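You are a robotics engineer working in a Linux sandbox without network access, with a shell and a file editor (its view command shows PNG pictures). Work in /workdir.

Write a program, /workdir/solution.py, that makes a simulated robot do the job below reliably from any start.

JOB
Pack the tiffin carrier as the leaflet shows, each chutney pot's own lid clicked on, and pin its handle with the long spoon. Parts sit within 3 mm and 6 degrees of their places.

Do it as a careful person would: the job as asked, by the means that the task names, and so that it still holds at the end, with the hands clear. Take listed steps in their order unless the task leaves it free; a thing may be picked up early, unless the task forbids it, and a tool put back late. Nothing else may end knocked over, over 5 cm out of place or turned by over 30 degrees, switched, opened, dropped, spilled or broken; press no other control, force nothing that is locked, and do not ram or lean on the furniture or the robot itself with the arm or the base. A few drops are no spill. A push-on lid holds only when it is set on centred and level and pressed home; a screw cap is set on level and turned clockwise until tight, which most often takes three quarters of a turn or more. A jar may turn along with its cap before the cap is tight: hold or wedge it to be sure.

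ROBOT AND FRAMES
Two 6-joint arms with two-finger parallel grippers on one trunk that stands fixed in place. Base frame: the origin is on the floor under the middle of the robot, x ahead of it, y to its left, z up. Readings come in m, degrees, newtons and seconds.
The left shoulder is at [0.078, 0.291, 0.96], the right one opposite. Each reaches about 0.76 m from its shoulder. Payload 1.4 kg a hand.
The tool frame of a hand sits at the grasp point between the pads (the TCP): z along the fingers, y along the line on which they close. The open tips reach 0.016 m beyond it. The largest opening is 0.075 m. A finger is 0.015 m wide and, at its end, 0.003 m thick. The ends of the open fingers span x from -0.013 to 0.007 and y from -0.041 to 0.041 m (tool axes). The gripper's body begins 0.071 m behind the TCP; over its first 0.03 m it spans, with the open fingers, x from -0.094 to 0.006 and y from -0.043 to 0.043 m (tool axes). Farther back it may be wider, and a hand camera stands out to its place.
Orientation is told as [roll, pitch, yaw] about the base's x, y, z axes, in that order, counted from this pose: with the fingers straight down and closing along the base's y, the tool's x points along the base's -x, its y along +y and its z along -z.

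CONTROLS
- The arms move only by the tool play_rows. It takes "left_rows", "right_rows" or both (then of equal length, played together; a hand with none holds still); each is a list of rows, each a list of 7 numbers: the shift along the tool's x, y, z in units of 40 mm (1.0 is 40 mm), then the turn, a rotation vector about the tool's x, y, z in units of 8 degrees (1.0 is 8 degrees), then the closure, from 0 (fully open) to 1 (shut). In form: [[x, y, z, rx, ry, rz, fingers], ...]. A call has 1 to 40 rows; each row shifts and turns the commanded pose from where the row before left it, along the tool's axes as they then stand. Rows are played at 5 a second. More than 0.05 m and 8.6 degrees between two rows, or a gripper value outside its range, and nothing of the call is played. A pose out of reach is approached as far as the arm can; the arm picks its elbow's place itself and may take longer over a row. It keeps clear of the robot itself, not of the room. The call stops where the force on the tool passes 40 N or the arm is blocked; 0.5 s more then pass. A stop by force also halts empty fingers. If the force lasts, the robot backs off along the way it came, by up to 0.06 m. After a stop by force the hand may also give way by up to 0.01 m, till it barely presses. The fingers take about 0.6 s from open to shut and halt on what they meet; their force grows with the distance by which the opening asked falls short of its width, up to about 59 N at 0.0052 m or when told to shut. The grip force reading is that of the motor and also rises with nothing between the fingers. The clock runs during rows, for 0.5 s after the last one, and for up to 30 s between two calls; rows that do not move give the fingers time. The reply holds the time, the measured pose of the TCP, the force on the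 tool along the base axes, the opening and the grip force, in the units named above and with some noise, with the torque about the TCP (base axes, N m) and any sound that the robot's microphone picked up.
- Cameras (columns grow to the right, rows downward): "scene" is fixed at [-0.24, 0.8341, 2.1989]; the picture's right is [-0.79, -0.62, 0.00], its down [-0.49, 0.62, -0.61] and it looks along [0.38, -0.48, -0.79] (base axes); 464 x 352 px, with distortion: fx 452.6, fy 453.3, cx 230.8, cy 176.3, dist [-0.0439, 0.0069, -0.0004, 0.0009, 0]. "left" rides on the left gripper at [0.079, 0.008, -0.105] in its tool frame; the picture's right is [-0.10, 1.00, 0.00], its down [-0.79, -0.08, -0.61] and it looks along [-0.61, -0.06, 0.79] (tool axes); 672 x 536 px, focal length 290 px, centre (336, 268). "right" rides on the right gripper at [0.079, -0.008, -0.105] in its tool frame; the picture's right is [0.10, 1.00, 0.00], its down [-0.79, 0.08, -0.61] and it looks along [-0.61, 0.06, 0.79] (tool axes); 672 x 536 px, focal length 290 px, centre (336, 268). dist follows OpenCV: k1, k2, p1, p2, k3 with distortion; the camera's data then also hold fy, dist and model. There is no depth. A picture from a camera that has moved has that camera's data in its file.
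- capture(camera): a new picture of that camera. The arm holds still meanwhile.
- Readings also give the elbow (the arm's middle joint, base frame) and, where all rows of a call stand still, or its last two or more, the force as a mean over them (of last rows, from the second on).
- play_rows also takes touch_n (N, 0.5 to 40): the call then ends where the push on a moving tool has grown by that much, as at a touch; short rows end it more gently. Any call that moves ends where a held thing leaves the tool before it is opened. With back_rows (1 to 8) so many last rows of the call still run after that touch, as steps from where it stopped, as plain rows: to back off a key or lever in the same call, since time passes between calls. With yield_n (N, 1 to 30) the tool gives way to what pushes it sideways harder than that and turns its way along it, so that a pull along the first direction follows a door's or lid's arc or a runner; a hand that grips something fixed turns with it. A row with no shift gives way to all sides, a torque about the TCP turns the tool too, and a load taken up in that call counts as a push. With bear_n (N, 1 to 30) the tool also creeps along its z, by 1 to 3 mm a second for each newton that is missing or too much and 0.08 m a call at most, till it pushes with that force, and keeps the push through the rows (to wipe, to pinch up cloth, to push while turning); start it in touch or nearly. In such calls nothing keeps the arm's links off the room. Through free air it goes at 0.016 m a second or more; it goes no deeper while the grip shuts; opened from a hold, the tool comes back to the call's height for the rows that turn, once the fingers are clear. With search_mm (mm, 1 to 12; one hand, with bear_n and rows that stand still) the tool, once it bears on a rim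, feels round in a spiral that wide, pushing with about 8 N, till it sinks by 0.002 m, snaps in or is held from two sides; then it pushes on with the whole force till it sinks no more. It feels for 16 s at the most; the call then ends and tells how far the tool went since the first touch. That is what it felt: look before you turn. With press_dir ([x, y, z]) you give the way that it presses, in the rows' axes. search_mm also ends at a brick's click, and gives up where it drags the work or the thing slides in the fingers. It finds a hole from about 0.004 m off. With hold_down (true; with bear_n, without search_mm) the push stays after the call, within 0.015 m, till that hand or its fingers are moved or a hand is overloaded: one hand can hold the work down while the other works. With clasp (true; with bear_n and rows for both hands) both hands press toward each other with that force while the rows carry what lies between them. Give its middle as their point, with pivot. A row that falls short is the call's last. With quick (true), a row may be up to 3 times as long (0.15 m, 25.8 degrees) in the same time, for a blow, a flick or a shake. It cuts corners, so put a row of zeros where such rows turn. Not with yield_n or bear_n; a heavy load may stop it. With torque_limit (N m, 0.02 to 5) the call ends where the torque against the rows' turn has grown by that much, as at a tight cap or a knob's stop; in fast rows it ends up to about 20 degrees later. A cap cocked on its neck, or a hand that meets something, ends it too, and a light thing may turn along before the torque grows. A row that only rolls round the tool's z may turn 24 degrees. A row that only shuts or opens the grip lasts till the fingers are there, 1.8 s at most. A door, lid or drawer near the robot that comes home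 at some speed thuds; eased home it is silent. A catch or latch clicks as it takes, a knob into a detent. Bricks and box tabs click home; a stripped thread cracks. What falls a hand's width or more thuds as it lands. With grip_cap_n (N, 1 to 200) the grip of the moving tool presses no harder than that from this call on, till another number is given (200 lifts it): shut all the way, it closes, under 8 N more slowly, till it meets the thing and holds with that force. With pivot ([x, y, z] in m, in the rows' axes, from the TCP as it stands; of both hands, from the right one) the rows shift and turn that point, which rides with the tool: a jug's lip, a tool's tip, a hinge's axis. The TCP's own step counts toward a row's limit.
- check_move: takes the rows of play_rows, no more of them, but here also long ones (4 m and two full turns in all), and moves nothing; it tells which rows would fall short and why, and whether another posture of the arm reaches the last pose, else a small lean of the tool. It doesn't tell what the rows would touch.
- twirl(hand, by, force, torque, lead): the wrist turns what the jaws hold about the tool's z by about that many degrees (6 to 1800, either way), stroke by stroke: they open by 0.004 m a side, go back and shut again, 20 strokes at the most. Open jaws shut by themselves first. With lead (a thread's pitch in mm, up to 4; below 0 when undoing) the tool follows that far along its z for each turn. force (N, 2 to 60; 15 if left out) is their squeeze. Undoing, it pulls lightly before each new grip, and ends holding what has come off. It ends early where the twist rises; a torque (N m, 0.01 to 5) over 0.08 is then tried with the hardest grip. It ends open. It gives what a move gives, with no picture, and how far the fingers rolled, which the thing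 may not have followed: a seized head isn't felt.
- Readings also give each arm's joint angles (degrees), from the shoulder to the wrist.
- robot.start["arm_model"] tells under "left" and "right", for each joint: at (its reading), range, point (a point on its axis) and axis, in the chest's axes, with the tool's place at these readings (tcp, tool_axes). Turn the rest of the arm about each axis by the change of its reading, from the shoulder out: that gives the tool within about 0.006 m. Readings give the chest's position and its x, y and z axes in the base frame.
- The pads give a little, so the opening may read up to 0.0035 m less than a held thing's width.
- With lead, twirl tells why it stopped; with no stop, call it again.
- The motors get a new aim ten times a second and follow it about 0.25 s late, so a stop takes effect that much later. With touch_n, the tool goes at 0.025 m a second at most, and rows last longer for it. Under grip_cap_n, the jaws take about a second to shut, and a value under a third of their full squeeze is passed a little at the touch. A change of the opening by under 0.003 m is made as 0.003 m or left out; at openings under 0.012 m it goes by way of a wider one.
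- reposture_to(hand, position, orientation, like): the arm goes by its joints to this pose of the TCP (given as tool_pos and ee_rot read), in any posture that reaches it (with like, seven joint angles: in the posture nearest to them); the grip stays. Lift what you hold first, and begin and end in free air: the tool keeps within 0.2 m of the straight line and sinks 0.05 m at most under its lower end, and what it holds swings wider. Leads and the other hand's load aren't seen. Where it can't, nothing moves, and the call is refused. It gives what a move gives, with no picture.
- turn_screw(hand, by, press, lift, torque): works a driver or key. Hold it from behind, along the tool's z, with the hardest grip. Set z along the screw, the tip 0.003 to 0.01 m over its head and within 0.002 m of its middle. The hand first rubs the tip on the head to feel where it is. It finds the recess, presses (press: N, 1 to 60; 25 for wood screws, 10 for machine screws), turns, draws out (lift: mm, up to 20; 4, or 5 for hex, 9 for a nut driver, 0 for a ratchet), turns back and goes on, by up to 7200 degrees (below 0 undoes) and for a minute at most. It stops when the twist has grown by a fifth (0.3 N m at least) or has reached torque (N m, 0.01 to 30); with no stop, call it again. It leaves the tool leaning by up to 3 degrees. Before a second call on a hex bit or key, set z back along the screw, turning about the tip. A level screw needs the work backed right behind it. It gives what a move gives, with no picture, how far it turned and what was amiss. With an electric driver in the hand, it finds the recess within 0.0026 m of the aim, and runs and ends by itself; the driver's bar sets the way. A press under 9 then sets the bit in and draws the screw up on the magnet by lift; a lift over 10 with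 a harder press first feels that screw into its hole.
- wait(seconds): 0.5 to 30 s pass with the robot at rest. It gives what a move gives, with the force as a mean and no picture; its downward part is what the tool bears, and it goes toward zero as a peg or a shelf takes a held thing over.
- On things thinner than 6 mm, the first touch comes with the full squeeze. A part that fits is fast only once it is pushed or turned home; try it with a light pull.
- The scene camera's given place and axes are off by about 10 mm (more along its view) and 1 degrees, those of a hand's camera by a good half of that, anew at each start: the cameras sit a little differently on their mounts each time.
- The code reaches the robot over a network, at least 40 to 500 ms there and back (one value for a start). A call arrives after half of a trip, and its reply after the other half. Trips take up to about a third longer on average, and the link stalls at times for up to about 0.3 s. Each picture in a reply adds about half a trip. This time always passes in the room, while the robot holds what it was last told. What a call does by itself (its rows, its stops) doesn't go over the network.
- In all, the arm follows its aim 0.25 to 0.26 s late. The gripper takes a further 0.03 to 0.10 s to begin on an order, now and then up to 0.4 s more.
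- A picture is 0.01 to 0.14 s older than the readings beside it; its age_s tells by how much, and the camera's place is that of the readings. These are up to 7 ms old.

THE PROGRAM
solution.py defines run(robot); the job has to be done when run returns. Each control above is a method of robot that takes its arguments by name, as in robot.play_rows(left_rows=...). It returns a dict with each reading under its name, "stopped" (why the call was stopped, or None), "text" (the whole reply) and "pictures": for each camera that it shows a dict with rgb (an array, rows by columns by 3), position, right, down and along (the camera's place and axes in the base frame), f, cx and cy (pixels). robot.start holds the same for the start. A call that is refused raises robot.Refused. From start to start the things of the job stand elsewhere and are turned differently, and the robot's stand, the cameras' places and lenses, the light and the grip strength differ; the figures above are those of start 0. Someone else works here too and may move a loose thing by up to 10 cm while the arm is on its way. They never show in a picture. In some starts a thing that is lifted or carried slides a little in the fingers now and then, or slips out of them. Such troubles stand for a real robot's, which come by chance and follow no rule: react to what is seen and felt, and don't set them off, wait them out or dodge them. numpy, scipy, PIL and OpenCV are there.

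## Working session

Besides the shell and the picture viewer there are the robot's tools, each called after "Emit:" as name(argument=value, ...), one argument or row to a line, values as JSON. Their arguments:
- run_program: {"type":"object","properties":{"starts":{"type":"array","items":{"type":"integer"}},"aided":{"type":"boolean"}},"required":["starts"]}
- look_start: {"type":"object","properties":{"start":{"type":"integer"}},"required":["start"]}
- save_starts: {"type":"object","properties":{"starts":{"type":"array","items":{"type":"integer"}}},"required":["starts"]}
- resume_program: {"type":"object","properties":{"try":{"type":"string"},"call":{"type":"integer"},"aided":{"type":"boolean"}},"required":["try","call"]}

Start 0 reads:
clock: 0.0
left_tool_pos: [0.2935, 0.1589, 0.9779]
left_ee_rot: [-0.4, 0.2, -0.1]
left_force: [-0.3, 0.5, -0.2]
left_wrist_torque: [0.01, 0.0, -0.01]
left_opening: 0.0749
left_finger_force: 0.1
left_joint angles: [26.7, 8.5, 0.0, 96.0, 75.5, 89.5, 26.7]
left_elbow: [0.1129, 0.2729, 1.221]
right_tool_pos: [0.2744, -0.4452, 0.9741]
right_ee_rot: [-0.8, -0.2, -0.4]
right_force: [0.5, 0.5, 0.0]
right_wrist_torque: [-0.01, 0.02, -0.03]
right_opening: 0.0749
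right_finger_force: 0.1
right_joint angles: [-29.0, 4.8, 0.0, 100.9, 73.8, 90.6, -28.6]
right_elbow: [0.0969, -0.32, 1.2229]
chest position: [0.0001, 0.0002, 0.9599]
chest axes: [[1.0, 0.0, 0.0], [0.0, 1.0, 0.0], [0.0, 0.0, 1.0]]
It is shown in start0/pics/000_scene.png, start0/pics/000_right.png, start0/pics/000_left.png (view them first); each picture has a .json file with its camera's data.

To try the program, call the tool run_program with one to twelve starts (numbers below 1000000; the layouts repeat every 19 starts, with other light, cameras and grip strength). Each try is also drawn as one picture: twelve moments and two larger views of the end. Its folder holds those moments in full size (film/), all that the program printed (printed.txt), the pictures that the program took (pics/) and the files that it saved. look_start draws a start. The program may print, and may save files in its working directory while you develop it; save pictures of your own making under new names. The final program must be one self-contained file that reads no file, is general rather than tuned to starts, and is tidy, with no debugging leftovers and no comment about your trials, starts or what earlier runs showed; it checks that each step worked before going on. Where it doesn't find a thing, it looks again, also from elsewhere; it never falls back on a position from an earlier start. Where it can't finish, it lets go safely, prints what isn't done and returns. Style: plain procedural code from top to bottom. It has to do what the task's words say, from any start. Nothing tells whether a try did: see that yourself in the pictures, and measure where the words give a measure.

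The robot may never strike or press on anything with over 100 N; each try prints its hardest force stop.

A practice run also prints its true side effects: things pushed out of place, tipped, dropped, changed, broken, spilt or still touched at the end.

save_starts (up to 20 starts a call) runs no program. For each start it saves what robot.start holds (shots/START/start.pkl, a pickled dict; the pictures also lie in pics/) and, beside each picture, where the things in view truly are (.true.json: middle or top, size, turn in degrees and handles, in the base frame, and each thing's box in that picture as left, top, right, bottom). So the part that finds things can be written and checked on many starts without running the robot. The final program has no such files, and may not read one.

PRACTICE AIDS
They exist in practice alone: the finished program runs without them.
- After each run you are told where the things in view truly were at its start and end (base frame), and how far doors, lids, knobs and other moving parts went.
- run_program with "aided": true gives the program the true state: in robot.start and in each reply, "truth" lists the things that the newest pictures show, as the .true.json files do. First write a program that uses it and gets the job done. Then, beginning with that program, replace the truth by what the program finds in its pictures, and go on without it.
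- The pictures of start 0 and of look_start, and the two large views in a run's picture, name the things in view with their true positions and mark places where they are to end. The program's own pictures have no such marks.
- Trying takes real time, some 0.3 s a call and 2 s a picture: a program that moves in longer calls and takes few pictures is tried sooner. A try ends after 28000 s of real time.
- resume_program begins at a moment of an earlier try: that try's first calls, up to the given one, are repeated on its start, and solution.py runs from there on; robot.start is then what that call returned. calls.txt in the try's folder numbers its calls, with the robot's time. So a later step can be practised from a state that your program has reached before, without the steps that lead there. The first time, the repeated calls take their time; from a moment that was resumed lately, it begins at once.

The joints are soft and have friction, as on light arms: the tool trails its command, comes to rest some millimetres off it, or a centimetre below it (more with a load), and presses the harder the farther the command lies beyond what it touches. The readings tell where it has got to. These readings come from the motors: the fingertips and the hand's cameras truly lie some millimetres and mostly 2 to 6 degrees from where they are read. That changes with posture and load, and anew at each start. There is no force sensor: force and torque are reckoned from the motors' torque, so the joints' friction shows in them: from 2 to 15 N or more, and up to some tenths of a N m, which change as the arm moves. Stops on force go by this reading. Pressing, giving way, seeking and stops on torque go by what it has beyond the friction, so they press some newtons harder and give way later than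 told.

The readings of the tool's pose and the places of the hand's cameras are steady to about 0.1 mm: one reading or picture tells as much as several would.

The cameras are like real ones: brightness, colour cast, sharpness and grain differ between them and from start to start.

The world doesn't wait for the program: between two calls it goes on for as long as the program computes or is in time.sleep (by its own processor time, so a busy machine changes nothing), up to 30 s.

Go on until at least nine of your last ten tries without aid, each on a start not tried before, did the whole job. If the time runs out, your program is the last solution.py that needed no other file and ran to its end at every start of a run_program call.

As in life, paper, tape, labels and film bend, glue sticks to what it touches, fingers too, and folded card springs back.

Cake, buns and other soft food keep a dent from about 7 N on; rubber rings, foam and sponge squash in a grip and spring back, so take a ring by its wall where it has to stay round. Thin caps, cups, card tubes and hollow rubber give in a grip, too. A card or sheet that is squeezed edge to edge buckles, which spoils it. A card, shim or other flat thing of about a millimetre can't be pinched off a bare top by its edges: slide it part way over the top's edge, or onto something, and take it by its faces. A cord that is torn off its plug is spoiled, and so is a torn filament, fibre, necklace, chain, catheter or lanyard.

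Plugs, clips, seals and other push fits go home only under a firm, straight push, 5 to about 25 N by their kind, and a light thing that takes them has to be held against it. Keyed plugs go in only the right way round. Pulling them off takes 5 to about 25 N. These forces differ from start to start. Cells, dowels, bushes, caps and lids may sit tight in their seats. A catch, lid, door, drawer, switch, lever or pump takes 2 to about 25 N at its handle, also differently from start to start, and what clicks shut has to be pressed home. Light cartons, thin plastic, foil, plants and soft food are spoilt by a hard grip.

```bash
cd /workdir; ls -laR . | head -50; cat start0/pics/*.json; nproc; free -g; python3 -c "import cv2, scipy, numpy; print(cv2.__version__, scipy.__version__, numpy.__version__)"
```

```text
.:
total 16
drwxr-xr-x  4 agent agent 4096 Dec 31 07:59 .
drwxr-xr-x 22 root  root  4096 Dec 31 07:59 ..
drwxr-xr-x  2 agent agent 4096 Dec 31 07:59 pics
drwxr-xr-x  3 agent agent 4096 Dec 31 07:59 start0

./pics:
total 8
drwxr-xr-x 2 agent agent 4096 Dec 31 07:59 .
drwxr-xr-x 4 agent agent 4096 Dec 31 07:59 ..

./start0:
total 12
drwxr-xr-x 3 agent agent 4096 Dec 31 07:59 .
drwxr-xr-x 4 agent agent 4096 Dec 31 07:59 ..
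drwxr-xr-x 2 agent agent 4096 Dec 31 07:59 pics

./start0/pics:
total 1260
drwxr-xr-x 2 agent agent   4096 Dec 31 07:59 .
drwxr-xr-x 3 agent agent   4096 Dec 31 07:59 ..
-rw-r--r-- 1 agent agent    197 Jan  1  1970 000_left.json
-rw-r--r-- 1 agent agent 529386 Jan  1  1970 000_left.png
-rw-r--r-- 1 agent agent    199 Jan  1  1970 000_right.json
-rw-r--r-- 1 agent agent 498930 Jan  1  1970 000_right.png
-rw-r--r-- 1 agent agent    277 Jan  1  1970 000_scene.json
-rw-r--r-- 1 agent agent 235170 Jan  1  1970 000_scene.png
{"position": [0.215, 0.168, 1.0833], "right": [0.0983, 0.9952, -0.0083], "down": [0.7887, -0.0727, 0.6105], "along": [0.6069, -0.0665, -0.792], "f": 289.9, "cx": 336.0, "cy": 268.0, "age_s": 0.055}{"position": [0.194, -0.4514, 1.0778], "right": [-0.0907, 0.9957, -0.0152], "down": [0.7851, 0.0809, 0.6141], "along": [0.6127, 0.0438, -0.7891], "f": 289.9, "cx": 336.0, "cy": 268.0, "age_s": 0.042}{"position": [-0.24, 0.8341, 2.1989], "right": [-0.7872, -0.6167, 0.0], "down": [-0.4886, 0.6237, -0.6101], "along": [0.3762, -0.4803, -0.7923], "f": 452.6, "cx": 230.8, "cy": 176.3, "fy": 453.3, "dist": [-0.0439, 0.0069, -0.0004, 0.0009, 0], "model": "radial", "age_s": 0.043}2
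               total        used        free      shared  buff/cache   available
Mem:               3           0           3           0           0           3
Swap:              0           0           0
4.12.0 1.16.1 2.3.5
```

View /workdir/start0/pics/000_scene.png

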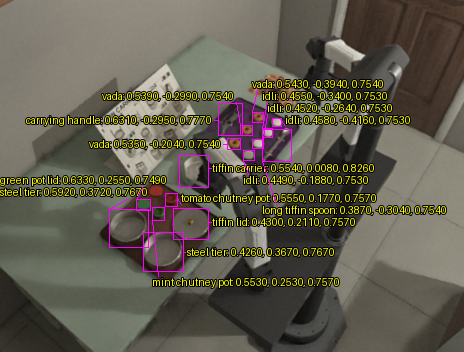

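View /workdir/start0/pics/000_right.png

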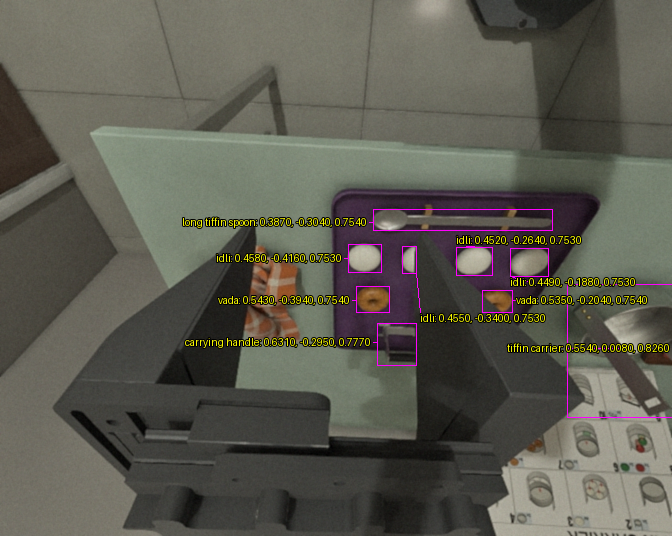

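View /workdir/start0/pics/000_left.png

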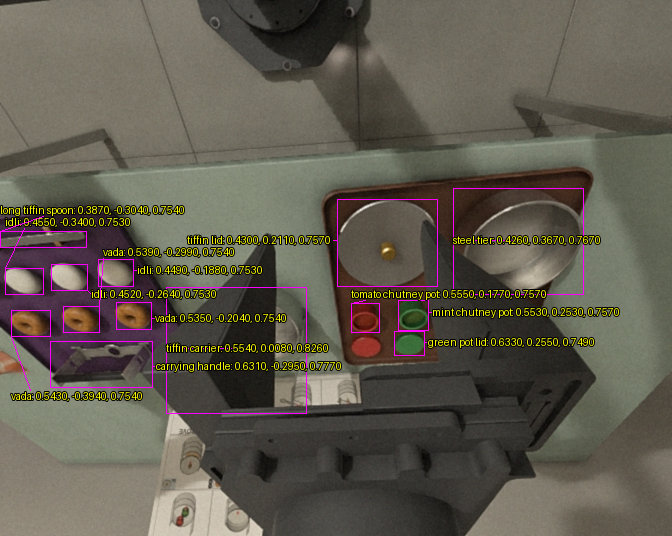

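Emit:
save_starts(
  starts=[0,1,2,3,4,5,6,7,8,9,10,11,12,13,14,15,16,17,18],
)

```text
shots/0: start.pkl, pics/000_scene.true.json, pics/000_right.true.json, pics/000_left.true.json
shots/1: start.pkl, pics/000_scene.true.json, pics/000_right.true.json, pics/000_left.true.json
shots/2: start.pkl, pics/000_scene.true.json, pics/000_right.true.json, pics/000_left.true.json
shots/3: start.pkl, pics/000_scene.true.json, pics/000_right.true.json, pics/000_left.true.json
shots/4: start.pkl, pics/000_scene.true.json, pics/000_right.true.json, pics/000_left.true.json
shots/5: start.pkl, pics/000_scene.true.json, pics/000_right.true.json, pics/000_left.true.json
shots/6: start.pkl, pics/000_scene.true.json, pics/000_right.true.json, pics/000_left.true.json
shots/7: start.pkl, pics/000_scene.true.json, pics/000_right.true.json, pics/000_left.true.json
shots/8: start.pkl, pics/000_scene.true.json, pics/000_right.true.json, pics/000_left.true.json
shots/9: start.pkl, pics/000_scene.true.json, pics/000_right.true.json, pics/000_left.true.json
shots/10: start.pkl, pics/000_scene.true.json, pics/000_right.true.json, pics/000_left.true.json
shots/11: start.pkl, pics/000_scene.true.json, pics/000_right.true.json, pics/000_left.true.json
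shots/12: start.pkl, pics/000_scene.true.json, pics/000_right.true.json, pics/000_left.true.json
shots/13: start.pkl, pics/000_scene.true.json, pics/000_right.true.json, pics/000_left.true.json
shots/14: start.pkl, pics/000_scene.true.json, pics/000_right.true.json, pics/000_left.true.json
shots/15: start.pkl, pics/000_scene.true.json, pics/000_right.true.json, pics/000_left.true.json
shots/16: start.pkl, pics/000_scene.true.json, pics/000_right.true.json, pics/000_left.true.json
shots/17: start.pkl, pics/000_scene.true.json, pics/000_right.true.json, pics/000_left.true.json
shots/18: start.pkl, pics/000_scene.true.json, pics/000_right.true.json, pics/000_left.true.json
```

Emit:
look_start(
  start=1,
)

```text
clock: 0.0
left_tool_pos: [0.2933, 0.1635, 0.978]
left_ee_rot: [-0.1, -0.8, 0.0]
left_force: [0.6, -0.2, 1.1]
left_wrist_torque: [-0.02, 0.02, -0.02]
left_opening: 0.0752
left_finger_force: 0.1
left_joint angles: [26.3, 7.4, 0.0, 97.0, 74.9, 90.2, 26.3]
left_elbow: [0.1079, 0.276, 1.2221]
right_tool_pos: [0.3182, -0.1038, 0.9773]
right_ee_rot: [-0.1, -0.2, 0.2]
right_force: [-0.3, 0.0, -0.3]
right_wrist_torque: [-0.01, -0.01, -0.01]
right_opening: 0.0752
right_finger_force: 0.1
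right_joint angles: [33.1, 19.3, 0.0, 82.5, 78.0, 90.2, 32.9]
right_elbow: [0.15, -0.2412, 1.2089]
chest position: [0.0001, 0.0001, 0.9601]
chest axes: [[1.0, 0.0004, 0.0], [-0.0004, 1.0, 0.0], [0.0, 0.0, 1.0]]
pictures: runs/002_start1/pics/000_scene.png, runs/002_start1/pics/000_right.png, runs/002_start1/pics/000_left.png
```

```bash
cd /workdir; cat shots/0/pics/000_scene.true.json; echo; ls shots/0/pics; python3 -c "
import pickle
d=pickle.load(open('shots/0/start.pkl','rb'))
for k,v in d.items():
    if k=='pictures':
        for c,p in v.items(): print(c,{a:(b if a!='rgb' else b.shape) for a,b in p.items()})
    else: print(k,repr(v))
"
```

```text
{"time_s": 0.0, "things": [{"name": "tiffin carrier", "centre": [0.554, 0.008, 0.826], "size": [0.146, 0.136, 0.173], "yaw": -104.0, "tilt": 0, "foot_top_z": [0.74, 0.913], "box": [179, 155, 208, 187]}, {"name": "idli", "centre": [0.449, -0.188, 0.753], "size": [0.046, 0.046, 0.019], "yaw": -88.0, "tilt": 0, "foot_top_z": [0.744, 0.763], "box": [243, 150, 254, 160]}, {"name": "idli", "centre": [0.452, -0.264, 0.753], "size": [0.046, 0.046, 0.019], "yaw": -88.0, "tilt": 0, "foot_top_z": [0.744, 0.763], "box": [252, 139, 263, 148]}, {"name": "idli", "centre": [0.455, -0.34, 0.753], "size": [0.046, 0.046, 0.019], "yaw": -88.0, "tilt": 0, "foot_top_z": [0.744, 0.763], "box": [262, 128, 272, 137]}, {"name": "idli", "centre": [0.458, -0.416, 0.753], "size": [0.046, 0.046, 0.019], "yaw": -88.0, "tilt": 0, "foot_top_z": [0.744, 0.763], "box": [272, 118, 281, 126]}, {"name": "steel tier", "centre": [0.426, 0.367, 0.767], "size": [0.136, 0.136, 0.046], "yaw": -88.0, "tilt": 0, "foot_top_z": [0.744, 0.79], "box": [143, 232, 183, 271]}, {"name": "steel tier", "centre": [0.592, 0.372, 0.767], "size": [0.136, 0.136, 0.046], "yaw":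 -88.0, "tilt": 0, "foot_top_z": [0.744, 0.79], "box": [109, 209, 148, 247]}, {"name": "mint chutney pot", "centre": [0.553, 0.253, 0.757], "size": [0.044, 0.044, 0.026], "yaw": -88.0, "tilt": 0, "foot_top_z": [0.744, 0.77], "box": [152, 207, 164, 220]}, {"name": "tomato chutney pot", "centre": [0.555, 0.177, 0.757], "size": [0.044, 0.044, 0.026], "yaw": -88.0, "tilt": 0, "foot_top_z": [0.744, 0.77], "box": [165, 193, 177, 206]}, {"name": "vada", "centre": [0.535, -0.204, 0.754], "size": [0.052, 0.052, 0.02], "yaw": -88.0, "tilt": 0, "foot_top_z": [0.744, 0.764], "box": [227, 138, 240, 149]}, {"name": "vada", "centre": [0.539, -0.299, 0.754], "size": [0.052, 0.052, 0.02], "yaw": -88.0, "tilt": 0, "foot_top_z": [0.744, 0.764], "box": [240, 125, 252, 135]}, {"name": "vada", "centre": [0.543, -0.394, 0.754], "size": [0.052, 0.052, 0.02], "yaw": -88.0, "tilt": 0, "foot_top_z": [0.744, 0.764], "box": [252, 112, 263, 122]}, {"name": "tiffin lid", "centre": [0.43, 0.211, 0.757], "size": [0.136, 0.136, 0.027], "yaw": -88.0, "tilt": 0, "foot_top_z": [0.744, 0.771], "box": [173, 208, 208, 239]}, {"name": "carrying handle", "centre": [0.631, -0.295, 0.777], "size": [0.156, 0.037, 0.066], "yaw": -88.0, "tilt": 0, "foot_top_z": [0.744, 0.81], "box": [218, 103, 242, 135]}, {"name": "long tiffin spoon", "centre": [0.387, -0.304, 0.754], "size": [0.218, 0.031, 0.007], "yaw": -88.0, "tilt": 0, "foot_top_z": [0.751, 0.757], "box": [262, 129, 291, 161]}, {"name": "green pot lid", "centre": [0.633, 0.255, 0.749], "size": [0.052, 0.052, 0.01], "yaw": -88.0, "tilt": 0, "foot_top_z": [0.744, 0.753], "box": [136, 199, 150, 210]}]}
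000_left.json
000_left.png
000_left.true.json
000_right.json
000_right.png
000_right.true.json
000_scene.json
000_scene.png
000_scene.true.json
stopped None
text 'clock: 0.0\nleft_tool_pos: [0.2935, 0.1589, 0.9779]\nleft_ee_rot: [-0.4, 0.2, -0.1]\nleft_force: [-0.3, 0.5, -0.2]\nleft_wrist_torque: [0.01, 0.0, -0.01]\nleft_opening: 0.0749\nleft_finger_force: 0.1\nleft_joint angles: [26.7, 8.5, 0.0, 96.0, 75.5, 89.5, 26.7]\nleft_elbow: [0.1129, 0.2729, 1.221]\nright_tool_pos: [0.2744, -0.4452, 0.9741]\nright_ee_rot: [-0.8, -0.2, -0.4]\nright_force: [0.5, 0.5, 0.0]\nright_wrist_torque: [-0.01, 0.02, -0.03]\nright_opening: 0.0749\nright_finger_force: 0.1\nright_joint angles: [-29.0, 4.8, 0.0, 100.9, 73.8, 90.6, -28.6]\nright_elbow: [0.0969, -0.32, 1.2229]\nchest position: [0.0001, 0.0002, 0.9599]\nchest axes: [[1.0, 0.0, 0.0], [0.0, 1.0, 0.0], [0.0, 0.0, 1.0]]'
clock 0.0
left_tool_pos [0.2935, 0.1589, 0.9779]
left_ee_rot [-0.4, 0.2, -0.1]
left_force [-0.3, 0.5, -0.2]
left_wrist_torque [0.01, 0.0, -0.01]
left_opening 0.0749
left_finger_force 0.1
left_joint angles [26.7, 8.5, 0.0, 96.0, 75.5, 89.5, 26.7]
left_elbow [0.1129, 0.2729, 1.221]
right_tool_pos [0.2744, -0.4452, 0.9741]
right_ee_rot [-0.8, -0.2, -0.4]
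right_force [0.5, 0.5, 0.0]
right_wrist_torque [-0.01, 0.02, -0.03]
right_opening 0.0749
right_finger_force 0.1
right_joint angles [-29.0, 4.8, 0.0, 100.9, 73.8, 90.6, -28.6]
right_elbow [0.0969, -0.32, 1.2229]
chest position [0.0001, 0.0002, 0.9599]
chest axes [[1.0, 0.0, 0.0], [0.0, 1.0, 0.0], [0.0, 0.0, 1.0]]
scene {'position': array([-0.24  ,  0.8341,  2.1989]), 'right': array([-0.7872, -0.6167,  0.    ]), 'down': array([-0.4886,  0.6237, -0.6101]), 'along': array([ 0.3762, -0.4803, -0.7923]), 'f': 452.6, 'cx': 230.8, 'cy': 176.3, 'fy': 453.3, 'dist': array([-0.0439,  0.0069, -0.0004,  0.0009,  0.    ]), 'model': 'radial', 'age_s': 0.043, 'rgb': (352, 464, 3)}
right {'position': array([ 0.194 , -0.4514,  1.0778]), 'right': array([-0.0907,  0.9957, -0.0152]), 'down': array([0.7851, 0.0809, 0.6141]), 'along': array([ 0.6127,  0.0438, -0.7891]), 'f': 289.9, 'cx': 336.0, 'cy': 268.0, 'age_s': 0.042, 'rgb': (536, 672, 3)}
left {'position': array([0.215 , 0.168 , 1.0833]), 'right': array([ 0.0983,  0.9952, -0.0083]), 'down': array([ 0.7887, -0.0727,  0.6105]), 'along': array([ 0.6069, -0.0665, -0.792 ]), 'f': 289.9, 'cx': 336.0, 'cy': 268.0, 'age_s': 0.055, 'rgb': (536, 672, 3)}
arm_model {'left': {'at': [26.75, 8.47, 0.0, 95.99, 75.52, 89.53, 26.66], 'range': [[-148.0, 173.0], [-88.0, 118.0], [0.0, 0.0], [2.0, 175.0], [-88.0, 88.0], [2.0, 178.0], [-118.0, 118.0]], 'point': [[0.06, 0.3, -0.0409], [0.0778, 0.291, 0.0], [0.0778, 0.291, 0.0], [0.1126, 0.2735, 0.2611], [0.3378, 0.16, 0.258], [0.3731, 0.1422, 0.1841], [0.3377, 0.1597, 0.1487]], 'axis': [[0.0, 0.0, -1.0], [0.4501, 0.893, 0.0], [0.0, 0.0, 0.0], [0.4501, 0.893, 0.0], [0.4501, 0.893, 0.0], [0.893, -0.4501, 0.0003], [0.0034, 0.0074, 1.0]], 'slides': [False, False, False, False, False, False, False], 'tcp': [0.2933,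 0.1588, 0.0179], 'tool_axes': [[-1.0, 0.0015, 0.0034], [0.0015, 1.0, -0.0074], [-0.0034, -0.0074, -1.0]]}, 'right': {'at': [-29.04, 4.79, 0.0, 100.88, 73.76, 90.62, -28.61], 'range': [[-148.0, 173.0], [-88.0, 118.0], [0.0, 0.0], [2.0, 175.0], [-88.0, 88.0], [2.0, 178.0], [-118.0, 118.0]], 'point': [[0.06, -0.3, -0.0409], [0.0775, -0.3097, 0.0], [0.0775, -0.3097, 0.0], [0.0968, -0.3204, 0.2631], [0.3172, -0.4427, 0.2547], [0.3523, -0.4623, 0.1811], [0.3179, -0.4436, 0.1454]], 'axis': [[0.0, 0.0, 1.0], [0.4853, 0.8743, 0.0], [0.0, 0.0, 0.0], [0.4853, 0.8743, 0.0], [0.4853, 0.8743, 0.0], [-0.8743, 0.4853, -0.01], [0.0034, -0.0143, -0.9999]], 'slides': [False, False, False, False, False, False, False], 'tcp': [0.2744, -0.4452, 0.0143], 'tool_axes': [[-1.0, 0.0075, -0.0036], [0.0076, 0.9999, -0.0143], [0.0034, -0.0143, -0.9999]]}}
```

View /workdir/shots/1/pics/000_right.png

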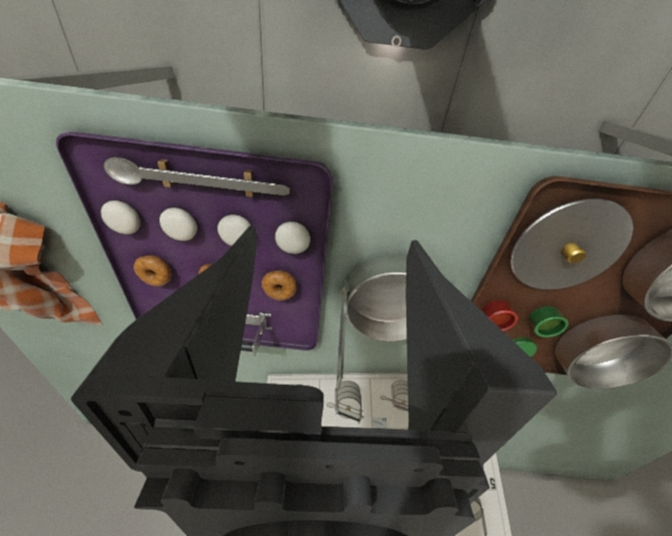

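```bash
cd /workdir; mkdir -p v; cat > tools_truth.py <<'E'
import json,glob
def truth(s):
    out=[]
    for f in sorted(glob.glob(f'/workdir/shots/{s}/pics/*.true.json')):
        for t in json.load(open(f))['things']:
            if not any(o['name']==t['name'] and o['centre']==t['centre'] for o in out): out.append(t)
    return out
E
python3 -c "
from tools_truth import *
for s in range(19):
    T=truth(s)
    print('--',s, len(T))
    if s<3:
      for t in T: print('  ',t['name'],t['centre'],t['size'],t['yaw'],t['foot_top_z'],{k:v for k,v in t.items() if k not in ('name','centre','size','yaw','foot_top_z','box','tilt')})
    else:
      print('; '.join(f\"{t['name'][:10]} {t['centre'][0]} {t['centre'][1]} {t['yaw']:.0f}\" for t in T if t['name'] not in('idli','vada')), T[0]['size'],T[0]['foot_top_z'], sum(t['name']=='idli' for t in T), sum(t['name']=='vada' for t in T))
"
python3 -c "
from PIL import Image
W=Image.new('RGB',(464*4,352*3))
for s in range(12): W.paste(Image.open(f'shots/{s}/pics/000_scene.png'),(464*(s%4),352*(s//4)))
W.save('v/a.png')"
```

```text
-- 0 16
   tiffin carrier [0.554, 0.008, 0.826] [0.146, 0.136, 0.173] -104.0 [0.74, 0.913] {}
   idli [0.449, -0.188, 0.753] [0.046, 0.046, 0.019] -88.0 [0.744, 0.763] {}
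   idli [0.452, -0.264, 0.753] [0.046, 0.046, 0.019] -88.0 [0.744, 0.763] {}
   idli [0.455, -0.34, 0.753] [0.046, 0.046, 0.019] -88.0 [0.744, 0.763] {}
   idli [0.458, -0.416, 0.753] [0.046, 0.046, 0.019] -88.0 [0.744, 0.763] {}
   steel tier [0.426, 0.367, 0.767] [0.136, 0.136, 0.046] -88.0 [0.744, 0.79] {}
   steel tier [0.592, 0.372, 0.767] [0.136, 0.136, 0.046] -88.0 [0.744, 0.79] {}
   mint chutney pot [0.553, 0.253, 0.757] [0.044, 0.044, 0.026] -88.0 [0.744, 0.77] {}
   tomato chutney pot [0.555, 0.177, 0.757] [0.044, 0.044, 0.026] -88.0 [0.744, 0.77] {}
   vada [0.535, -0.204, 0.754] [0.052, 0.052, 0.02] -88.0 [0.744, 0.764] {}
   vada [0.539, -0.299, 0.754] [0.052, 0.052, 0.02] -88.0 [0.744, 0.764] {}
   vada [0.543, -0.394, 0.754] [0.052, 0.052, 0.02] -88.0 [0.744, 0.764] {}
   tiffin lid [0.43, 0.211, 0.757] [0.136, 0.136, 0.027] -88.0 [0.744, 0.771] {}
   carrying handle [0.631, -0.295, 0.777] [0.156, 0.037, 0.066] -88.0 [0.744, 0.81] {}
   long tiffin spoon [0.387, -0.304, 0.754] [0.218, 0.031, 0.007] -88.0 [0.751, 0.757] {}
   green pot lid [0.633, 0.255, 0.749] [0.052, 0.052, 0.01] -88.0 [0.744, 0.753] {}
-- 1 16
   tiffin carrier [0.532, -0.016, 0.826] [0.146, 0.136, 0.173] -95.0 [0.74, 0.913] {}
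   idli [0.452, -0.166, 0.753] [0.046, 0.046, 0.019] -90.0 [0.744, 0.763] {}
   idli [0.452, -0.242, 0.753] [0.046, 0.046, 0.019] -90.0 [0.744, 0.763] {}
   idli [0.452, -0.318, 0.753] [0.046, 0.046, 0.019] -90.0 [0.744, 0.763] {}
   idli [0.452, -0.394, 0.753] [0.046, 0.046, 0.019] -90.0 [0.744, 0.763] {}
   steel tier [0.421, 0.347, 0.767] [0.136, 0.136, 0.046] -90.0 [0.744, 0.79] {}
   steel tier [0.587, 0.346, 0.767] [0.136, 0.136, 0.046] -90.0 [0.744, 0.79] {}
   mint chutney pot [0.545, 0.228, 0.757] [0.044, 0.044, 0.026] -90.0 [0.744, 0.77] {}
   tomato chutney pot [0.544, 0.152, 0.757] [0.044, 0.044, 0.026] -90.0 [0.744, 0.77] {}
   vada [0.538, -0.185, 0.754] [0.052, 0.052, 0.02] -90.0 [0.744, 0.764] {}
   vada [0.538, -0.28, 0.754] [0.052, 0.052, 0.02] -90.0 [0.744, 0.764] {}
   vada [0.538, -0.375, 0.754] [0.052, 0.052, 0.02] -90.0 [0.744, 0.764] {}
   tiffin lid [0.42, 0.191, 0.757] [0.136, 0.136, 0.027] -90.0 [0.744, 0.771] {}
   carrying handle [0.63, -0.28, 0.777] [0.156, 0.037, 0.066] -90.0 [0.744, 0.81] {}
   long tiffin spoon [0.385, -0.279, 0.754] [0.218, 0.031, 0.007] -90.0 [0.751, 0.757] {}
   green pot lid [0.625, 0.228, 0.749] [0.052, 0.052, 0.01] -90.0 [0.744, 0.753] {}
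-- 2 16
   tiffin carrier [0.544, 0.004, 0.826] [0.146, 0.136, 0.173] -93.0 [0.74, 0.913] {}
   idli [0.453, -0.169, 0.753] [0.046, 0.046, 0.019] -91.0 [0.744, 0.763] {}
   idli [0.452, -0.245, 0.753] [0.046, 0.046, 0.019] -91.0 [0.744, 0.763] {}
   idli [0.451, -0.321, 0.753] [0.046, 0.046, 0.019] -91.0 [0.744, 0.763] {}
   idli [0.449, -0.397, 0.753] [0.046, 0.046, 0.019] -91.0 [0.744, 0.763] {}
   steel tier [0.423, 0.376, 0.767] [0.136, 0.136, 0.046] -93.0 [0.744, 0.79] {}
   steel tier [0.589, 0.368, 0.767] [0.136, 0.136, 0.046] -93.0 [0.744, 0.79] {}
   mint chutney pot [0.542, 0.252, 0.757] [0.044, 0.044, 0.026] -93.0 [0.744, 0.77] {}
   tomato chutney pot [0.538, 0.176, 0.757] [0.044, 0.044, 0.026] -93.0 [0.744, 0.77] {}
   vada [0.539, -0.189, 0.754] [0.052, 0.052, 0.02] -91.0 [0.744, 0.764] {}
   vada [0.537, -0.284, 0.754] [0.052, 0.052, 0.02] -91.0 [0.744, 0.764] {}
   vada [0.536, -0.379, 0.754] [0.052, 0.052, 0.02] -91.0 [0.744, 0.764] {}
   tiffin lid [0.416, 0.22, 0.757] [0.136, 0.136, 0.027] -93.0 [0.744, 0.771] {}
   carrying handle [0.629, -0.286, 0.777] [0.156, 0.037, 0.066] -91.0 [0.744, 0.81] {}
   long tiffin spoon [0.384, -0.28, 0.754] [0.218, 0.031, 0.007] -91.0 [0.751, 0.757] {}
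   green pot lid [0.622, 0.249, 0.749] [0.052, 0.052, 0.01] -93.0 [0.744, 0.753] {}
-- 3 16
tiffin car 0.524 0.052 -84; steel tier 0.439 0.419 -91; steel tier 0.605 0.417 -91; mint chutn 0.561 0.3 -91; tomato chu 0.56 0.224 -91; tiffin lid 0.437 0.263 -91; carrying h 0.629 -0.212 -87; long tiffi 0.385 -0.222 -87; green pot  0.641 0.299 -91 [0.146, 0.136, 0.173] [0.74, 0.913] 4 3
-- 4 16
tiffin car 0.531 0.003 -90; steel tier 0.418 0.341 -88; steel tier 0.584 0.348 -88; mint chutn 0.547 0.228 -88; tomato chu 0.55 0.152 -88; tiffin lid 0.424 0.185 -88; carrying h 0.627 -0.258 -86; long tiffi 0.382 -0.275 -86; green pot  0.627 0.231 -88 [0.146, 0.136, 0.173] [0.74, 0.913] 4 3
-- 5 16
tiffin car 0.563 0.006 -85; steel tier 0.434 0.37 -92; steel tier 0.6 0.365 -92; mint chutn 0.554 0.248 -92; tomato chu 0.552 0.172 -92; tiffin lid 0.429 0.214 -92; carrying h 0.63 -0.28 -90; long tiffi 0.385 -0.279 -90; green pot  0.634 0.246 -92 [0.146, 0.136, 0.173] [0.74, 0.913] 4 3
-- 6 16
tiffin car 0.554 0.0 -110; steel tier 0.426 0.363 -88; steel tier 0.592 0.37 -88; mint chutn 0.554 0.251 -88; tomato chu 0.558 0.175 -88; tiffin lid 0.432 0.207 -88; carrying h 0.63 -0.275 -89; long tiffi 0.385 -0.279 -89; green pot  0.634 0.254 -88 [0.146, 0.136, 0.173] [0.74, 0.913] 4 3
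-- 7 16
tiffin car 0.538 0.052 -94; steel tier 0.427 0.418 -93; steel tier 0.592 0.408 -93; mint chutn 0.544 0.293 -93; tomato chu 0.539 0.217 -93; tiffin lid 0.418 0.262 -93; carrying h 0.628 -0.212 -86; long tiffi 0.384 -0.226 -86; green pot  0.624 0.288 -93 [0.146, 0.136, 0.173] [0.74, 0.913] 4 3
-- 8 16
tiffin car 0.516 0.049 -91; steel tier 0.422 0.42 -87; steel tier 0.588 0.428 -87; mint chutn 0.552 0.308 -87; tomato chu 0.556 0.232 -87; tiffin lid 0.43 0.264 -87; carrying h 0.627 -0.205 -87; long tiffi 0.382 -0.216 -87; green pot  0.632 0.313 -87 [0.146, 0.136, 0.173] [0.74, 0.913] 4 3
-- 9 16
tiffin car 0.507 0.107 -114; steel tier 0.387 0.478 -91; steel tier 0.553 0.475 -91; mint chutn 0.509 0.357 -91; tomato chu 0.507 0.281 -91; tiffin lid 0.384 0.322 -91; carrying h 0.581 -0.186 -88; long tiffi 0.336 -0.192 -88; green pot  0.588 0.356 -91 [0.146, 0.136, 0.173] [0.74, 0.913] 4 3
-- 10 16
tiffin car 0.566 0.074 -90; steel tier 0.431 0.417 -93; steel tier 0.597 0.41 -93; mint chutn 0.549 0.294 -93; tomato chu 0.546 0.218 -93; tiffin lid 0.424 0.262 -93; carrying h 0.63 -0.23 -90; long tiffi 0.385 -0.229 -90; green pot  0.629 0.29 -93 [0.146, 0.136, 0.173] [0.74, 0.913] 4 3
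-- 11 16
tiffin car 0.54 -0.027 -87; steel tier 0.428 0.381 -92; steel tier 0.594 0.374 -92; mint chutn 0.547 0.258 -92; tomato chu 0.543 0.182 -92; tiffin lid 0.421 0.225 -92; carrying h 0.63 -0.28 -90; long tiffi 0.385 -0.279 -90; green pot  0.627 0.254 -92 [0.146, 0.136, 0.173] [0.74, 0.913] 4 3
-- 12 16
tiffin car 0.565 0.03 -99; steel tier 0.444 0.442 -90; steel tier 0.61 0.443 -90; mint chutn 0.568 0.325 -90; tomato chu 0.568 0.249 -90; tiffin lid 0.444 0.286 -90; carrying h 0.63 -0.23 -90; long tiffi 0.385 -0.229 -90; green pot  0.648 0.325 -90 [0.146, 0.136, 0.173] [0.74, 0.913] 4 3
-- 13 16
tiffin car 0.566 0.041 -90; steel tier 0.436 0.428 -90; steel tier 0.602 0.428 -90; mint chutn 0.56 0.31 -90; tomato chu 0.56 0.234 -90; tiffin lid 0.436 0.272 -90; carrying h 0.629 -0.228 -88; long tiffi 0.384 -0.234 -88; green pot  0.64 0.31 -90 [0.146, 0.136, 0.173] [0.74, 0.913] 4 3
-- 14 16
tiffin car 0.513 -0.053 -85; steel tier 0.366 0.297 -90; steel tier 0.532 0.296 -90; mint chutn 0.489 0.178 -90; tomato chu 0.489 0.102 -90; tiffin lid 0.365 0.141 -90; carrying h 0.583 -0.324 -88; long tiffi 0.338 -0.329 -88; green pot  0.569 0.178 -90 [0.146, 0.136, 0.173] [0.74, 0.913] 4 3
-- 15 16
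tiffin car 0.518 -0.098 -85; steel tier 0.385 0.253 -93; steel tier 0.551 0.245 -93; mint chutn 0.503 0.129 -93; tomato chu 0.5 0.053 -93; tiffin lid 0.378 0.097 -93; carrying h 0.578 -0.361 -91; long tiffi 0.333 -0.358 -91; green pot  0.583 0.126 -93 [0.146, 0.136, 0.173] [0.74, 0.913] 4 3
-- 16 16
tiffin car 0.526 -0.068 -85; steel tier 0.425 0.317 -91; steel tier 0.591 0.314 -91; mint chutn 0.547 0.197 -91; tomato chu 0.546 0.121 -91; tiffin lid 0.422 0.161 -91; carrying h 0.63 -0.349 -93; long tiffi 0.385 -0.337 -93; green pot  0.627 0.196 -91 [0.146, 0.136, 0.173] [0.74, 0.913] 4 3
-- 17 16
tiffin car 0.523 -0.041 -81; steel tier 0.434 0.321 -94; steel tier 0.599 0.31 -94; mint chutn 0.55 0.195 -94; tomato chu 0.545 0.119 -94; tiffin lid 0.424 0.165 -94; carrying h 0.635 -0.33 -90; long tiffi 0.39 -0.329 -90; green pot  0.63 0.19 -94 [0.146, 0.136, 0.173] [0.74, 0.913] 4 3
-- 18 16
tiffin car 0.524 0.098 -115; steel tier 0.438 0.467 -89; steel tier 0.604 0.468 -89; mint chutn 0.563 0.35 -89; tomato chu 0.564 0.274 -89; tiffin lid 0.439 0.311 -89; carrying h 0.63 -0.18 -90; long tiffi 0.385 -0.179 -90; green pot  0.643 0.35 -89 [0.146, 0.136, 0.173] [0.74, 0.913] 4 3
```

View /workdir/v/a.png

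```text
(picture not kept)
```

```bash
cd /workdir; mkdir -p dev; cat > dev/base0.py <<'E'
import numpy as np, cv2, pickle
from scipy.spatial.transform import Rotation as Rot
np.set_printoptions(precision=4, suppress=True, linewidth=200)
R0 = np.diag([-1., 1., -1.])
S = {}
def rpy(a): return Rot.from_euler('xyz', a, degrees=True).as_matrix() @ R0
def torpy(R): return Rot.from_matrix(R @ R0).as_euler('xyz', degrees=True)
def meas(h, r=None):
    r = r or S['r']
    return np.array(r[h+'_tool_pos']), rpy(r[h+'_ee_rot'])
def init(robot):
    S['robot'] = robot; S['r'] = robot.start
    for h in ('left','right'):
        p,R = meas(h); S[h] = dict(p=p,R=R,g=0.0)
def rows_to(h,p,R,g=None,step=0.04,turn=8,hold=0):
    c=S[h]; p=np.array(p,float)
    if g is None: g=c['g']
    rv=Rot.from_matrix(c['R'].T@R).as_rotvec()
    n=max(1,int(np.ceil(max(np.linalg.norm(p-c['p'])/step,np.degrees(np.linalg.norm(rv))/turn))))
    rows=[]; Rc=c['R']; d=(p-c['p'])/n
    for i in range(n):
        rows.append([*(Rc.T@d/0.04),*(np.degrees(rv)/n/8),g]); Rc=Rc@Rot.from_rotvec(rv/n).as_matrix()
    rows+= [[0]*6+[g]]*hold
    c.update(p=p,R=R,g=g)
    return [[float(x) for x in r] for r in rows]
def move(h,p,R,g=None,step=0.04,turn=8,hold=0,**kw):
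    rows=rows_to(h,p,R,g,step,turn,hold)
    for i in range(0,len(rows),40):
        r=S['robot'].play_rows(**{h+'_rows':rows[i:i+40]},**kw); S['r']=r
    q,Q=meas(h)
    print(h,'cmd',np.array(p),torpy(R).round(1),'err',((q-p)*1000).round(1),np.degrees(Rot.from_matrix(Q@R.T).as_rotvec()).round(1),'F',r[h+'_force'],'J',r[h+'_joint angles'],'open',r[h+'_opening'],r[h+'_finger_force'],'stop',r['stopped'],'t',r['clock'])
    return r
def cap(c):
    r=S['robot'].capture(camera=c); return r
E
cat > dev/e1.py <<'E'
def run(robot):
    init(robot)
    r=move('left',[0.35,0.35,1.0],rpy([0,0,0]))
    print(r['text'], r.keys(), r['pictures'].keys())
    r=cap('left'); print(r['text'], r.keys(), r['pictures'].keys())
    move('right',[0.45,-0.1,1.05],rpy([0,-30,0]))
    cap('right')
    move('right',[0.60,0.0,1.05],rpy([0,-35,0]))
    cap('right')
    move('right',[0.68,0.0,1.05],rpy([0,-40,0]))
    cap('right')
    move('right',[0.70,0.08,1.02],rpy([0,-40,0]))
    cap('right')
    move('right',[0.70,-0.06,1.02],rpy([0,-40,0]))
    cap('right')
    move('right',[0.55,-0.3,0.95],rpy([0,-10,0]))
    cap('right')
    move('right',[0.58,-0.3,0.86],rpy([0,-20,0]))
    cap('right')
    move('left',[0.55,0.28,0.95],rpy([0,0,0]))
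    r=cap('left')
    print(r.get('truth'))
E
cat dev/base0.py dev/e1.py > solution.py
```

```text
(no output)
```

Emit:
run_program(
  starts=[0],
  aided=true,
)

```text
start 0: the program ran to its end; ended at 14 s after 18 calls; force stops 0; side effects: none; picture: runs/003_start0/film.png
truly, at the start (base frame, m): tiffin carrier middle [0.554, 0.008, 0.826], turned -104.0 degrees; idli middle [0.449, -0.188, 0.753], turned -88.0 degrees; idli middle [0.452, -0.264, 0.753], turned -88.0 degrees; idli middle [0.455, -0.34, 0.753], turned -88.0 degrees; idli middle [0.458, -0.416, 0.753], turned -88.0 degrees; steel tier middle [0.426, 0.367, 0.767], turned -88.0 degrees; steel tier middle [0.592, 0.372, 0.767], turned -88.0 degrees; mint chutney pot middle [0.553, 0.253, 0.757], turned -88.0 degrees; tomato chutney pot middle [0.555, 0.177, 0.757], turned -88.0 degrees; vada middle [0.535, -0.204, 0.754], turned -88.0 degrees; vada middle [0.539, -0.299, 0.754], turned -88.0 degrees; vada middle [0.543, -0.394, 0.754], turned -88.0 degrees; tiffin lid middle [0.43, 0.211, 0.757], turned -88.0 degrees; carrying handle middle [0.631, -0.295, 0.777], turned -88.0 degrees; long tiffin spoon middle [0.387, -0.304, 0.754], turned -88.0 degrees; green pot lid middle [0.633, 0.255, 0.749], turned -88.0 degrees
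truly, at the end (base frame, m): tiffin carrier middle [0.554, 0.008, 0.826], turned -104.0 degrees; idli middle [0.449, -0.188, 0.753], turned -88.0 degrees; idli middle [0.452, -0.264, 0.753], turned -88.0 degrees; idli middle [0.455, -0.34, 0.753], turned -88.0 degrees; idli middle [0.458, -0.416, 0.753], turned -88.0 degrees; steel tier middle [0.426, 0.367, 0.767], turned -88.0 degrees; steel tier middle [0.592, 0.372, 0.767], turned -88.0 degrees; mint chutney pot middle [0.553, 0.253, 0.757], turned -88.0 degrees; tomato chutney pot middle [0.555, 0.177, 0.757], turned -88.0 degrees; vada middle [0.535, -0.204, 0.754], turned -88.0 degrees; vada middle [0.539, -0.299, 0.754], turned -88.0 degrees; vada middle [0.543, -0.394, 0.754], turned -88.0 degrees; tiffin lid middle [0.43, 0.211, 0.757], turned -88.0 degrees; carrying handle middle [0.631, -0.295, 0.777], turned -88.0 degrees; long tiffin spoon middle [0.387, -0.304, 0.754], turned -88.0 degrees; green pot lid middle [0.633, 0.255, 0.749], turned -88.0 degrees
3, 85.4, -22.9] open 0.0749 0.1 stop None t 12.7
left cmd [0.55 0.28 0.95] [0. 0. 0.] err [-91.9  33.8  22.8] [ 0.1 -1.4 -0.2] F [4.2, 1.1, 0.6] J [-1.8, 40.0, 0.0, 51.9, 86.8, 90.0, -2.0] open 0.0749 0.0 stop None t 14.2
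[{'name': 'tiffin carrier', 'centre': [0.554, 0.008, 0.826], 'size': [0.146, 0.136, 0.173], 'yaw': -104.0, 'tilt': 0, 'foot_top_z': [0.74, 0.913]}, {'name': 'idli', 'centre': [0.449, -0.188, 0.753], 'size': [0.046, 0.046, 0.019], 'yaw': -88.0, 'tilt': 0, 'foot_top_z': [0.744, 0.763]}, {'name': 'idli', 'centre': [0.452, -0.264, 0.753], 'size': [0.046, 0.046, 0.019], 'yaw': -88.0, 'tilt': 0, 'foot_top_z': [0.744, 0.763]}, {'name': 'idli', 'centre': [0.455, -0.34, 0.753], 'size': [0.046, 0.046, 0.019], 'yaw': -88.0, 'tilt': 0, 'foot_top_z': [0.744, 0.763]}, {'name': 'idli', 'centre': [0.458, -0.416, 0.753], 'size': [0.046, 0.046, 0.019], 'yaw': -88.0, 'tilt': 0, 'foot_top_z': [0.744, 0.763]}, {'name': 'steel tier', 'centre': [0.426, 0.367, 0.767], 'size': [0.136, 0.136, 0.046], 'yaw': -88.0, 'tilt': 0, 'foot_top_z': [0.744, 0.79]}, {'name': 'steel tier', 'centre': [0.592, 0.372, 0.767], 'size': [0.136, 0.136, 0.046], 'yaw': -88.0, 'tilt': 0, 'foot_top_z': [0.744, 0.79]}, {'name': 'mint chutney pot', 'centre': [0.553, 0.253, 0.757], 'size': [0.044, 0.044, 0.026], 'yaw': -88.0, 'tilt': 0, 'foot_top_z': [0.744, 0.77]}, {'name': 'tomato chutney pot', 'centre': [0.555, 0.177, 0.757], 'size': [0.044, 0.044, 0.026], 'yaw': -88.0, 'tilt': 0, 'foot_top_z': [0.744, 0.77]}, {'name': 'vada', 'centre': [0.535, -0.204, 0.754], 'size': [0.052, 0.052, 0.02], 'yaw': -88.0, 'tilt': 0, 'foot_top_z': [0.744, 0.764]}, {'name': 'vada', 'centre': [0.539, -0.299, 0.754], 'size': [0.052, 0.052, 0.02], 'yaw': -88.0, 'tilt': 0, 'foot_top_z': [0.744, 0.764]}, {'name': 'vada', 'centre': [0.543, -0.394, 0.754], 'size': [0.052, 0.052, 0.02], 'yaw': -88.0, 'tilt': 0, 'foot_top_z': [0.744, 0.764]}, {'name': 'tiffin lid', 'centre': [0.43, 0.211, 0.757], 'size': [0.136, 0.136, 0.027], 'yaw': -88.0, 'tilt': 0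, 'foot_top_z': [0.744, 0.771]}, {'name': 'carrying handle', 'centre': [0.631, -0.295, 0.777], 'size': [0.156, 0.037, 0.066], 'yaw': -88.0, 'tilt': 0, 'foot_top_z': [0.744, 0.81]}, {'name': 'long tiffin spoon', 'centre': [0.387, -0.304, 0.754], 'size': [0.218, 0.031, 0.007], 'yaw': -88.0, 'tilt': 0, 'foot_top_z': [0.751, 0.757]}, {'name': 'green pot lid', 'centre': [0.633, 0.255, 0.749], 'size': [0.052, 0.052, 0.01], 'yaw': -88.0, 'tilt': 0, 'foot_top_z': [0.744, 0.753]}]
```

```bash
cd /workdir; cut -c1-400 runs/003_start0/printed.txt; ls runs/003_start0 runs/003_start0/pics runs/003_start0/film; cat runs/003_start0/calls.txt | cut -c1-200
```

```text
left cmd [0.35 0.35 1.  ] [0. 0. 0.] err [-0.6 -1.9 -0.9] [ 0.1 -0.2  0.1] F [-1.8, -0.2, -0.5] J [-8.2, 14.2, 0.0, 84.2, 81.4, 90.0, -8.1] open 0.0749 0.0 stop None t 1.8
clock: 1.8
left_tool_pos: [0.3494, 0.3481, 0.9991]
left_ee_rot: [0.1, -0.2, 0.1]
left_force: [-1.8, -0.2, -0.5]
left_wrist_torque: [-0.01, -0.01, 0.04]
left_opening: 0.0749
left_finger_force: 0.0
left_joint angles: [-8.2, 14.2, 0.0, 84.2, 81.4, 90.0, -8.1]
left_elbow: [0.1441, 0.3121, 1.216]
right_tool_pos: [0.2743, -0.4453, 0.9741]
right_ee_rot: [-0.8, -0.2, -0.4]
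right_force: [0.2, 0.5, 0.4]
right_wrist_torque: [0.0, -0.02, 0.0]
right_opening: 0.0749
right_finger_force: 0.0
right_joint angles: [-29.1, 4.8, 0.0, 100.9, 73.8, 90.6, -28.6]
right_elbow: [0.0969, -0.32, 1.2229]
left joints allow a turn about the tool's z of: [110.0, -130.0]
chest position: [0.0001, 0.0002, 0.9599]
chest axes: [[1.0, 0.0, 0.0], [0.0, 1.0, 0.0], [0.0, 0.0, 1.0]] dict_keys(['stopped', 'text', 'clock', 'left_tool_pos', 'left_ee_rot', 'left_force', 'left_wrist_torque', 'left_opening', 'left_finger_force', 'left_joint angles', 'left_elbow', 'right_tool_pos', 'right_ee_rot', 'right_force', 'right_wrist_torque', 'right_opening', 'right_finger_force', 'right_joint angles', 'right_elbow', "left joint
taken dict_keys(['stopped', 'text', 'taken', 'truth', 'pictures']) dict_keys(['left'])
right cmd [ 0.45 -0.1   1.05] [  0. -30.   0.] err [-0.5 -0.2  0.7] [ 0.1 -0.2  0.1] F [3.1, 0.2, 2.1] J [30.1, 23.5, 0.0, 61.6, 68.1, 104.5, 26.6] open 0.0749 0.1 stop None t 4.7
right cmd [0.6  0.   1.05] [  0. -35.   0.] err [-97.5 -64.8  -3.7] [-0.6  4.1  0.1] F [0.8, 0.3, 0.8] J [31.0, 50.3, 0.0, 17.2, 85.4, 105.7, 26.8] open 0.0749 0.1 stop None t 5.8
right cmd [0.68 0.   1.05] [  0. -40.   0.] err [-176.5  -66.1   -6.2] [-0.8  9.5 -0. ] F [0.7, 0.6, 0.9] J [30.8, 51.4, 0.0, 15.7, 86.3, 105.6, 26.7] open 0.0749 0.0 stop None t 6.7
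right cmd [0.7  0.08 1.02] [  0. -40.   0.] err [-190.8 -134.8   36.5] [1.2 5.9 0.4] F [0.2, -0.1, 0.7] J [31.6, 50.6, 0.0, 15.3, 83.5, 106.0, 27.2] open 0.0749 0.1 stop None t 7.6
right cmd [ 0.7  -0.06  1.02] [  0. -40.   0.] err [-190.6 -135.5   27.4] [ 0.3  6.5 -0.1] F [0.2, 0.6, 0.4] J [14.8, 23.5, 0.0, 64.0, 59.8, 97.9, 12.6] open 0.0749 0.1 stop None t 9.1
right cmd [ 0.55 -0.3   0.95] [  0. -10.   0.] err [-201.3 -135.7   44.9] [ 0.   7.6 -0.4] F [-1.5, 1.4, -1.1] J [-22.6, 17.4, 0.0, 80.6, 79.7, 89.1, -22.2] open 0.0749 0.1 stop None t 11.4
right cmd [ 0.58 -0.3   0.86] [  0. -20.   0.] err [-212.8 -136.6   41.2] [0.  8.1 0. ] F [-1.3, 0.5, -1.7] J [-23.3, 14.8, 0.0, 104.9, 49.3, 85.4, -22.9] open 0.0749 0.1 stop None t 12.7
left cmd [0.55 0.28 0.95] [0. 0. 0.] err [-91.9  33.8  22.8] [ 0.1 -1.4 -0.2] F [4.2, 1.1, 0.6] J [-1.8, 40.0, 0.0, 51.9, 86.8, 90.0, -2.0] open 0.0749 0.0 stop None t 14.2
[{'name': 'tiffin carrier', 'centre': [0.554, 0.008, 0.826], 'size': [0.146, 0.136, 0.173], 'yaw': -104.0, 'tilt': 0, 'foot_top_z': [0.74, 0.913]}, {'name': 'idli', 'centre': [0.449, -0.188, 0.753], 'size': [0.046, 0.046, 0.019], 'yaw': -88.0, 'tilt': 0, 'foot_top_z': [0.744, 0.763]}, {'name': 'idli', 'centre': [0.452, -0.264, 0.753], 'size': [0.046, 0.046, 0.019], 'yaw': -88.0, 'tilt': 0, 'foot_t
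runs/003_start0:
calls.txt
film
film.png
pics
printed.txt
solution.py

runs/003_start0/film:
00_0s.png
01_0s.png
02_6s.png
03_6s.png
04_6s.png
05_6s.png
06_11s.png
07_11s.png
08_11s.png
09_11s.png
10_14s.png
11_14s.png

runs/003_start0/pics:
000_left.json
000_left.png
000_right.json
000_right.png
000_scene.json
000_scene.png
002_left.json
002_left.png
004_right.json
004_right.png
007_right.json
007_right.png
009_right.json
009_right.png
011_right.json
011_right.png
013_right.json
013_right.png
016_right.json
016_right.png
018_right.json
018_right.png
020_left.json
020_left.png
1 1.8 s play_rows
2 1.9 s capture
3 4.7 s play_rows
4 4.8 s capture
5 5.8 s play_rows
6 5.8 s capture
7 6.7 s play_rows
8 6.7 s capture
9 7.6 s play_rows
10 7.6 s capture
11 9.1 s play_rows
12 9.2 s capture
13 11.4 s play_rows
14 11.5 s capture
15 12.7 s play_rows
16 12.8 s capture
17 14.2 s play_rows
18 14.3 s capture
```

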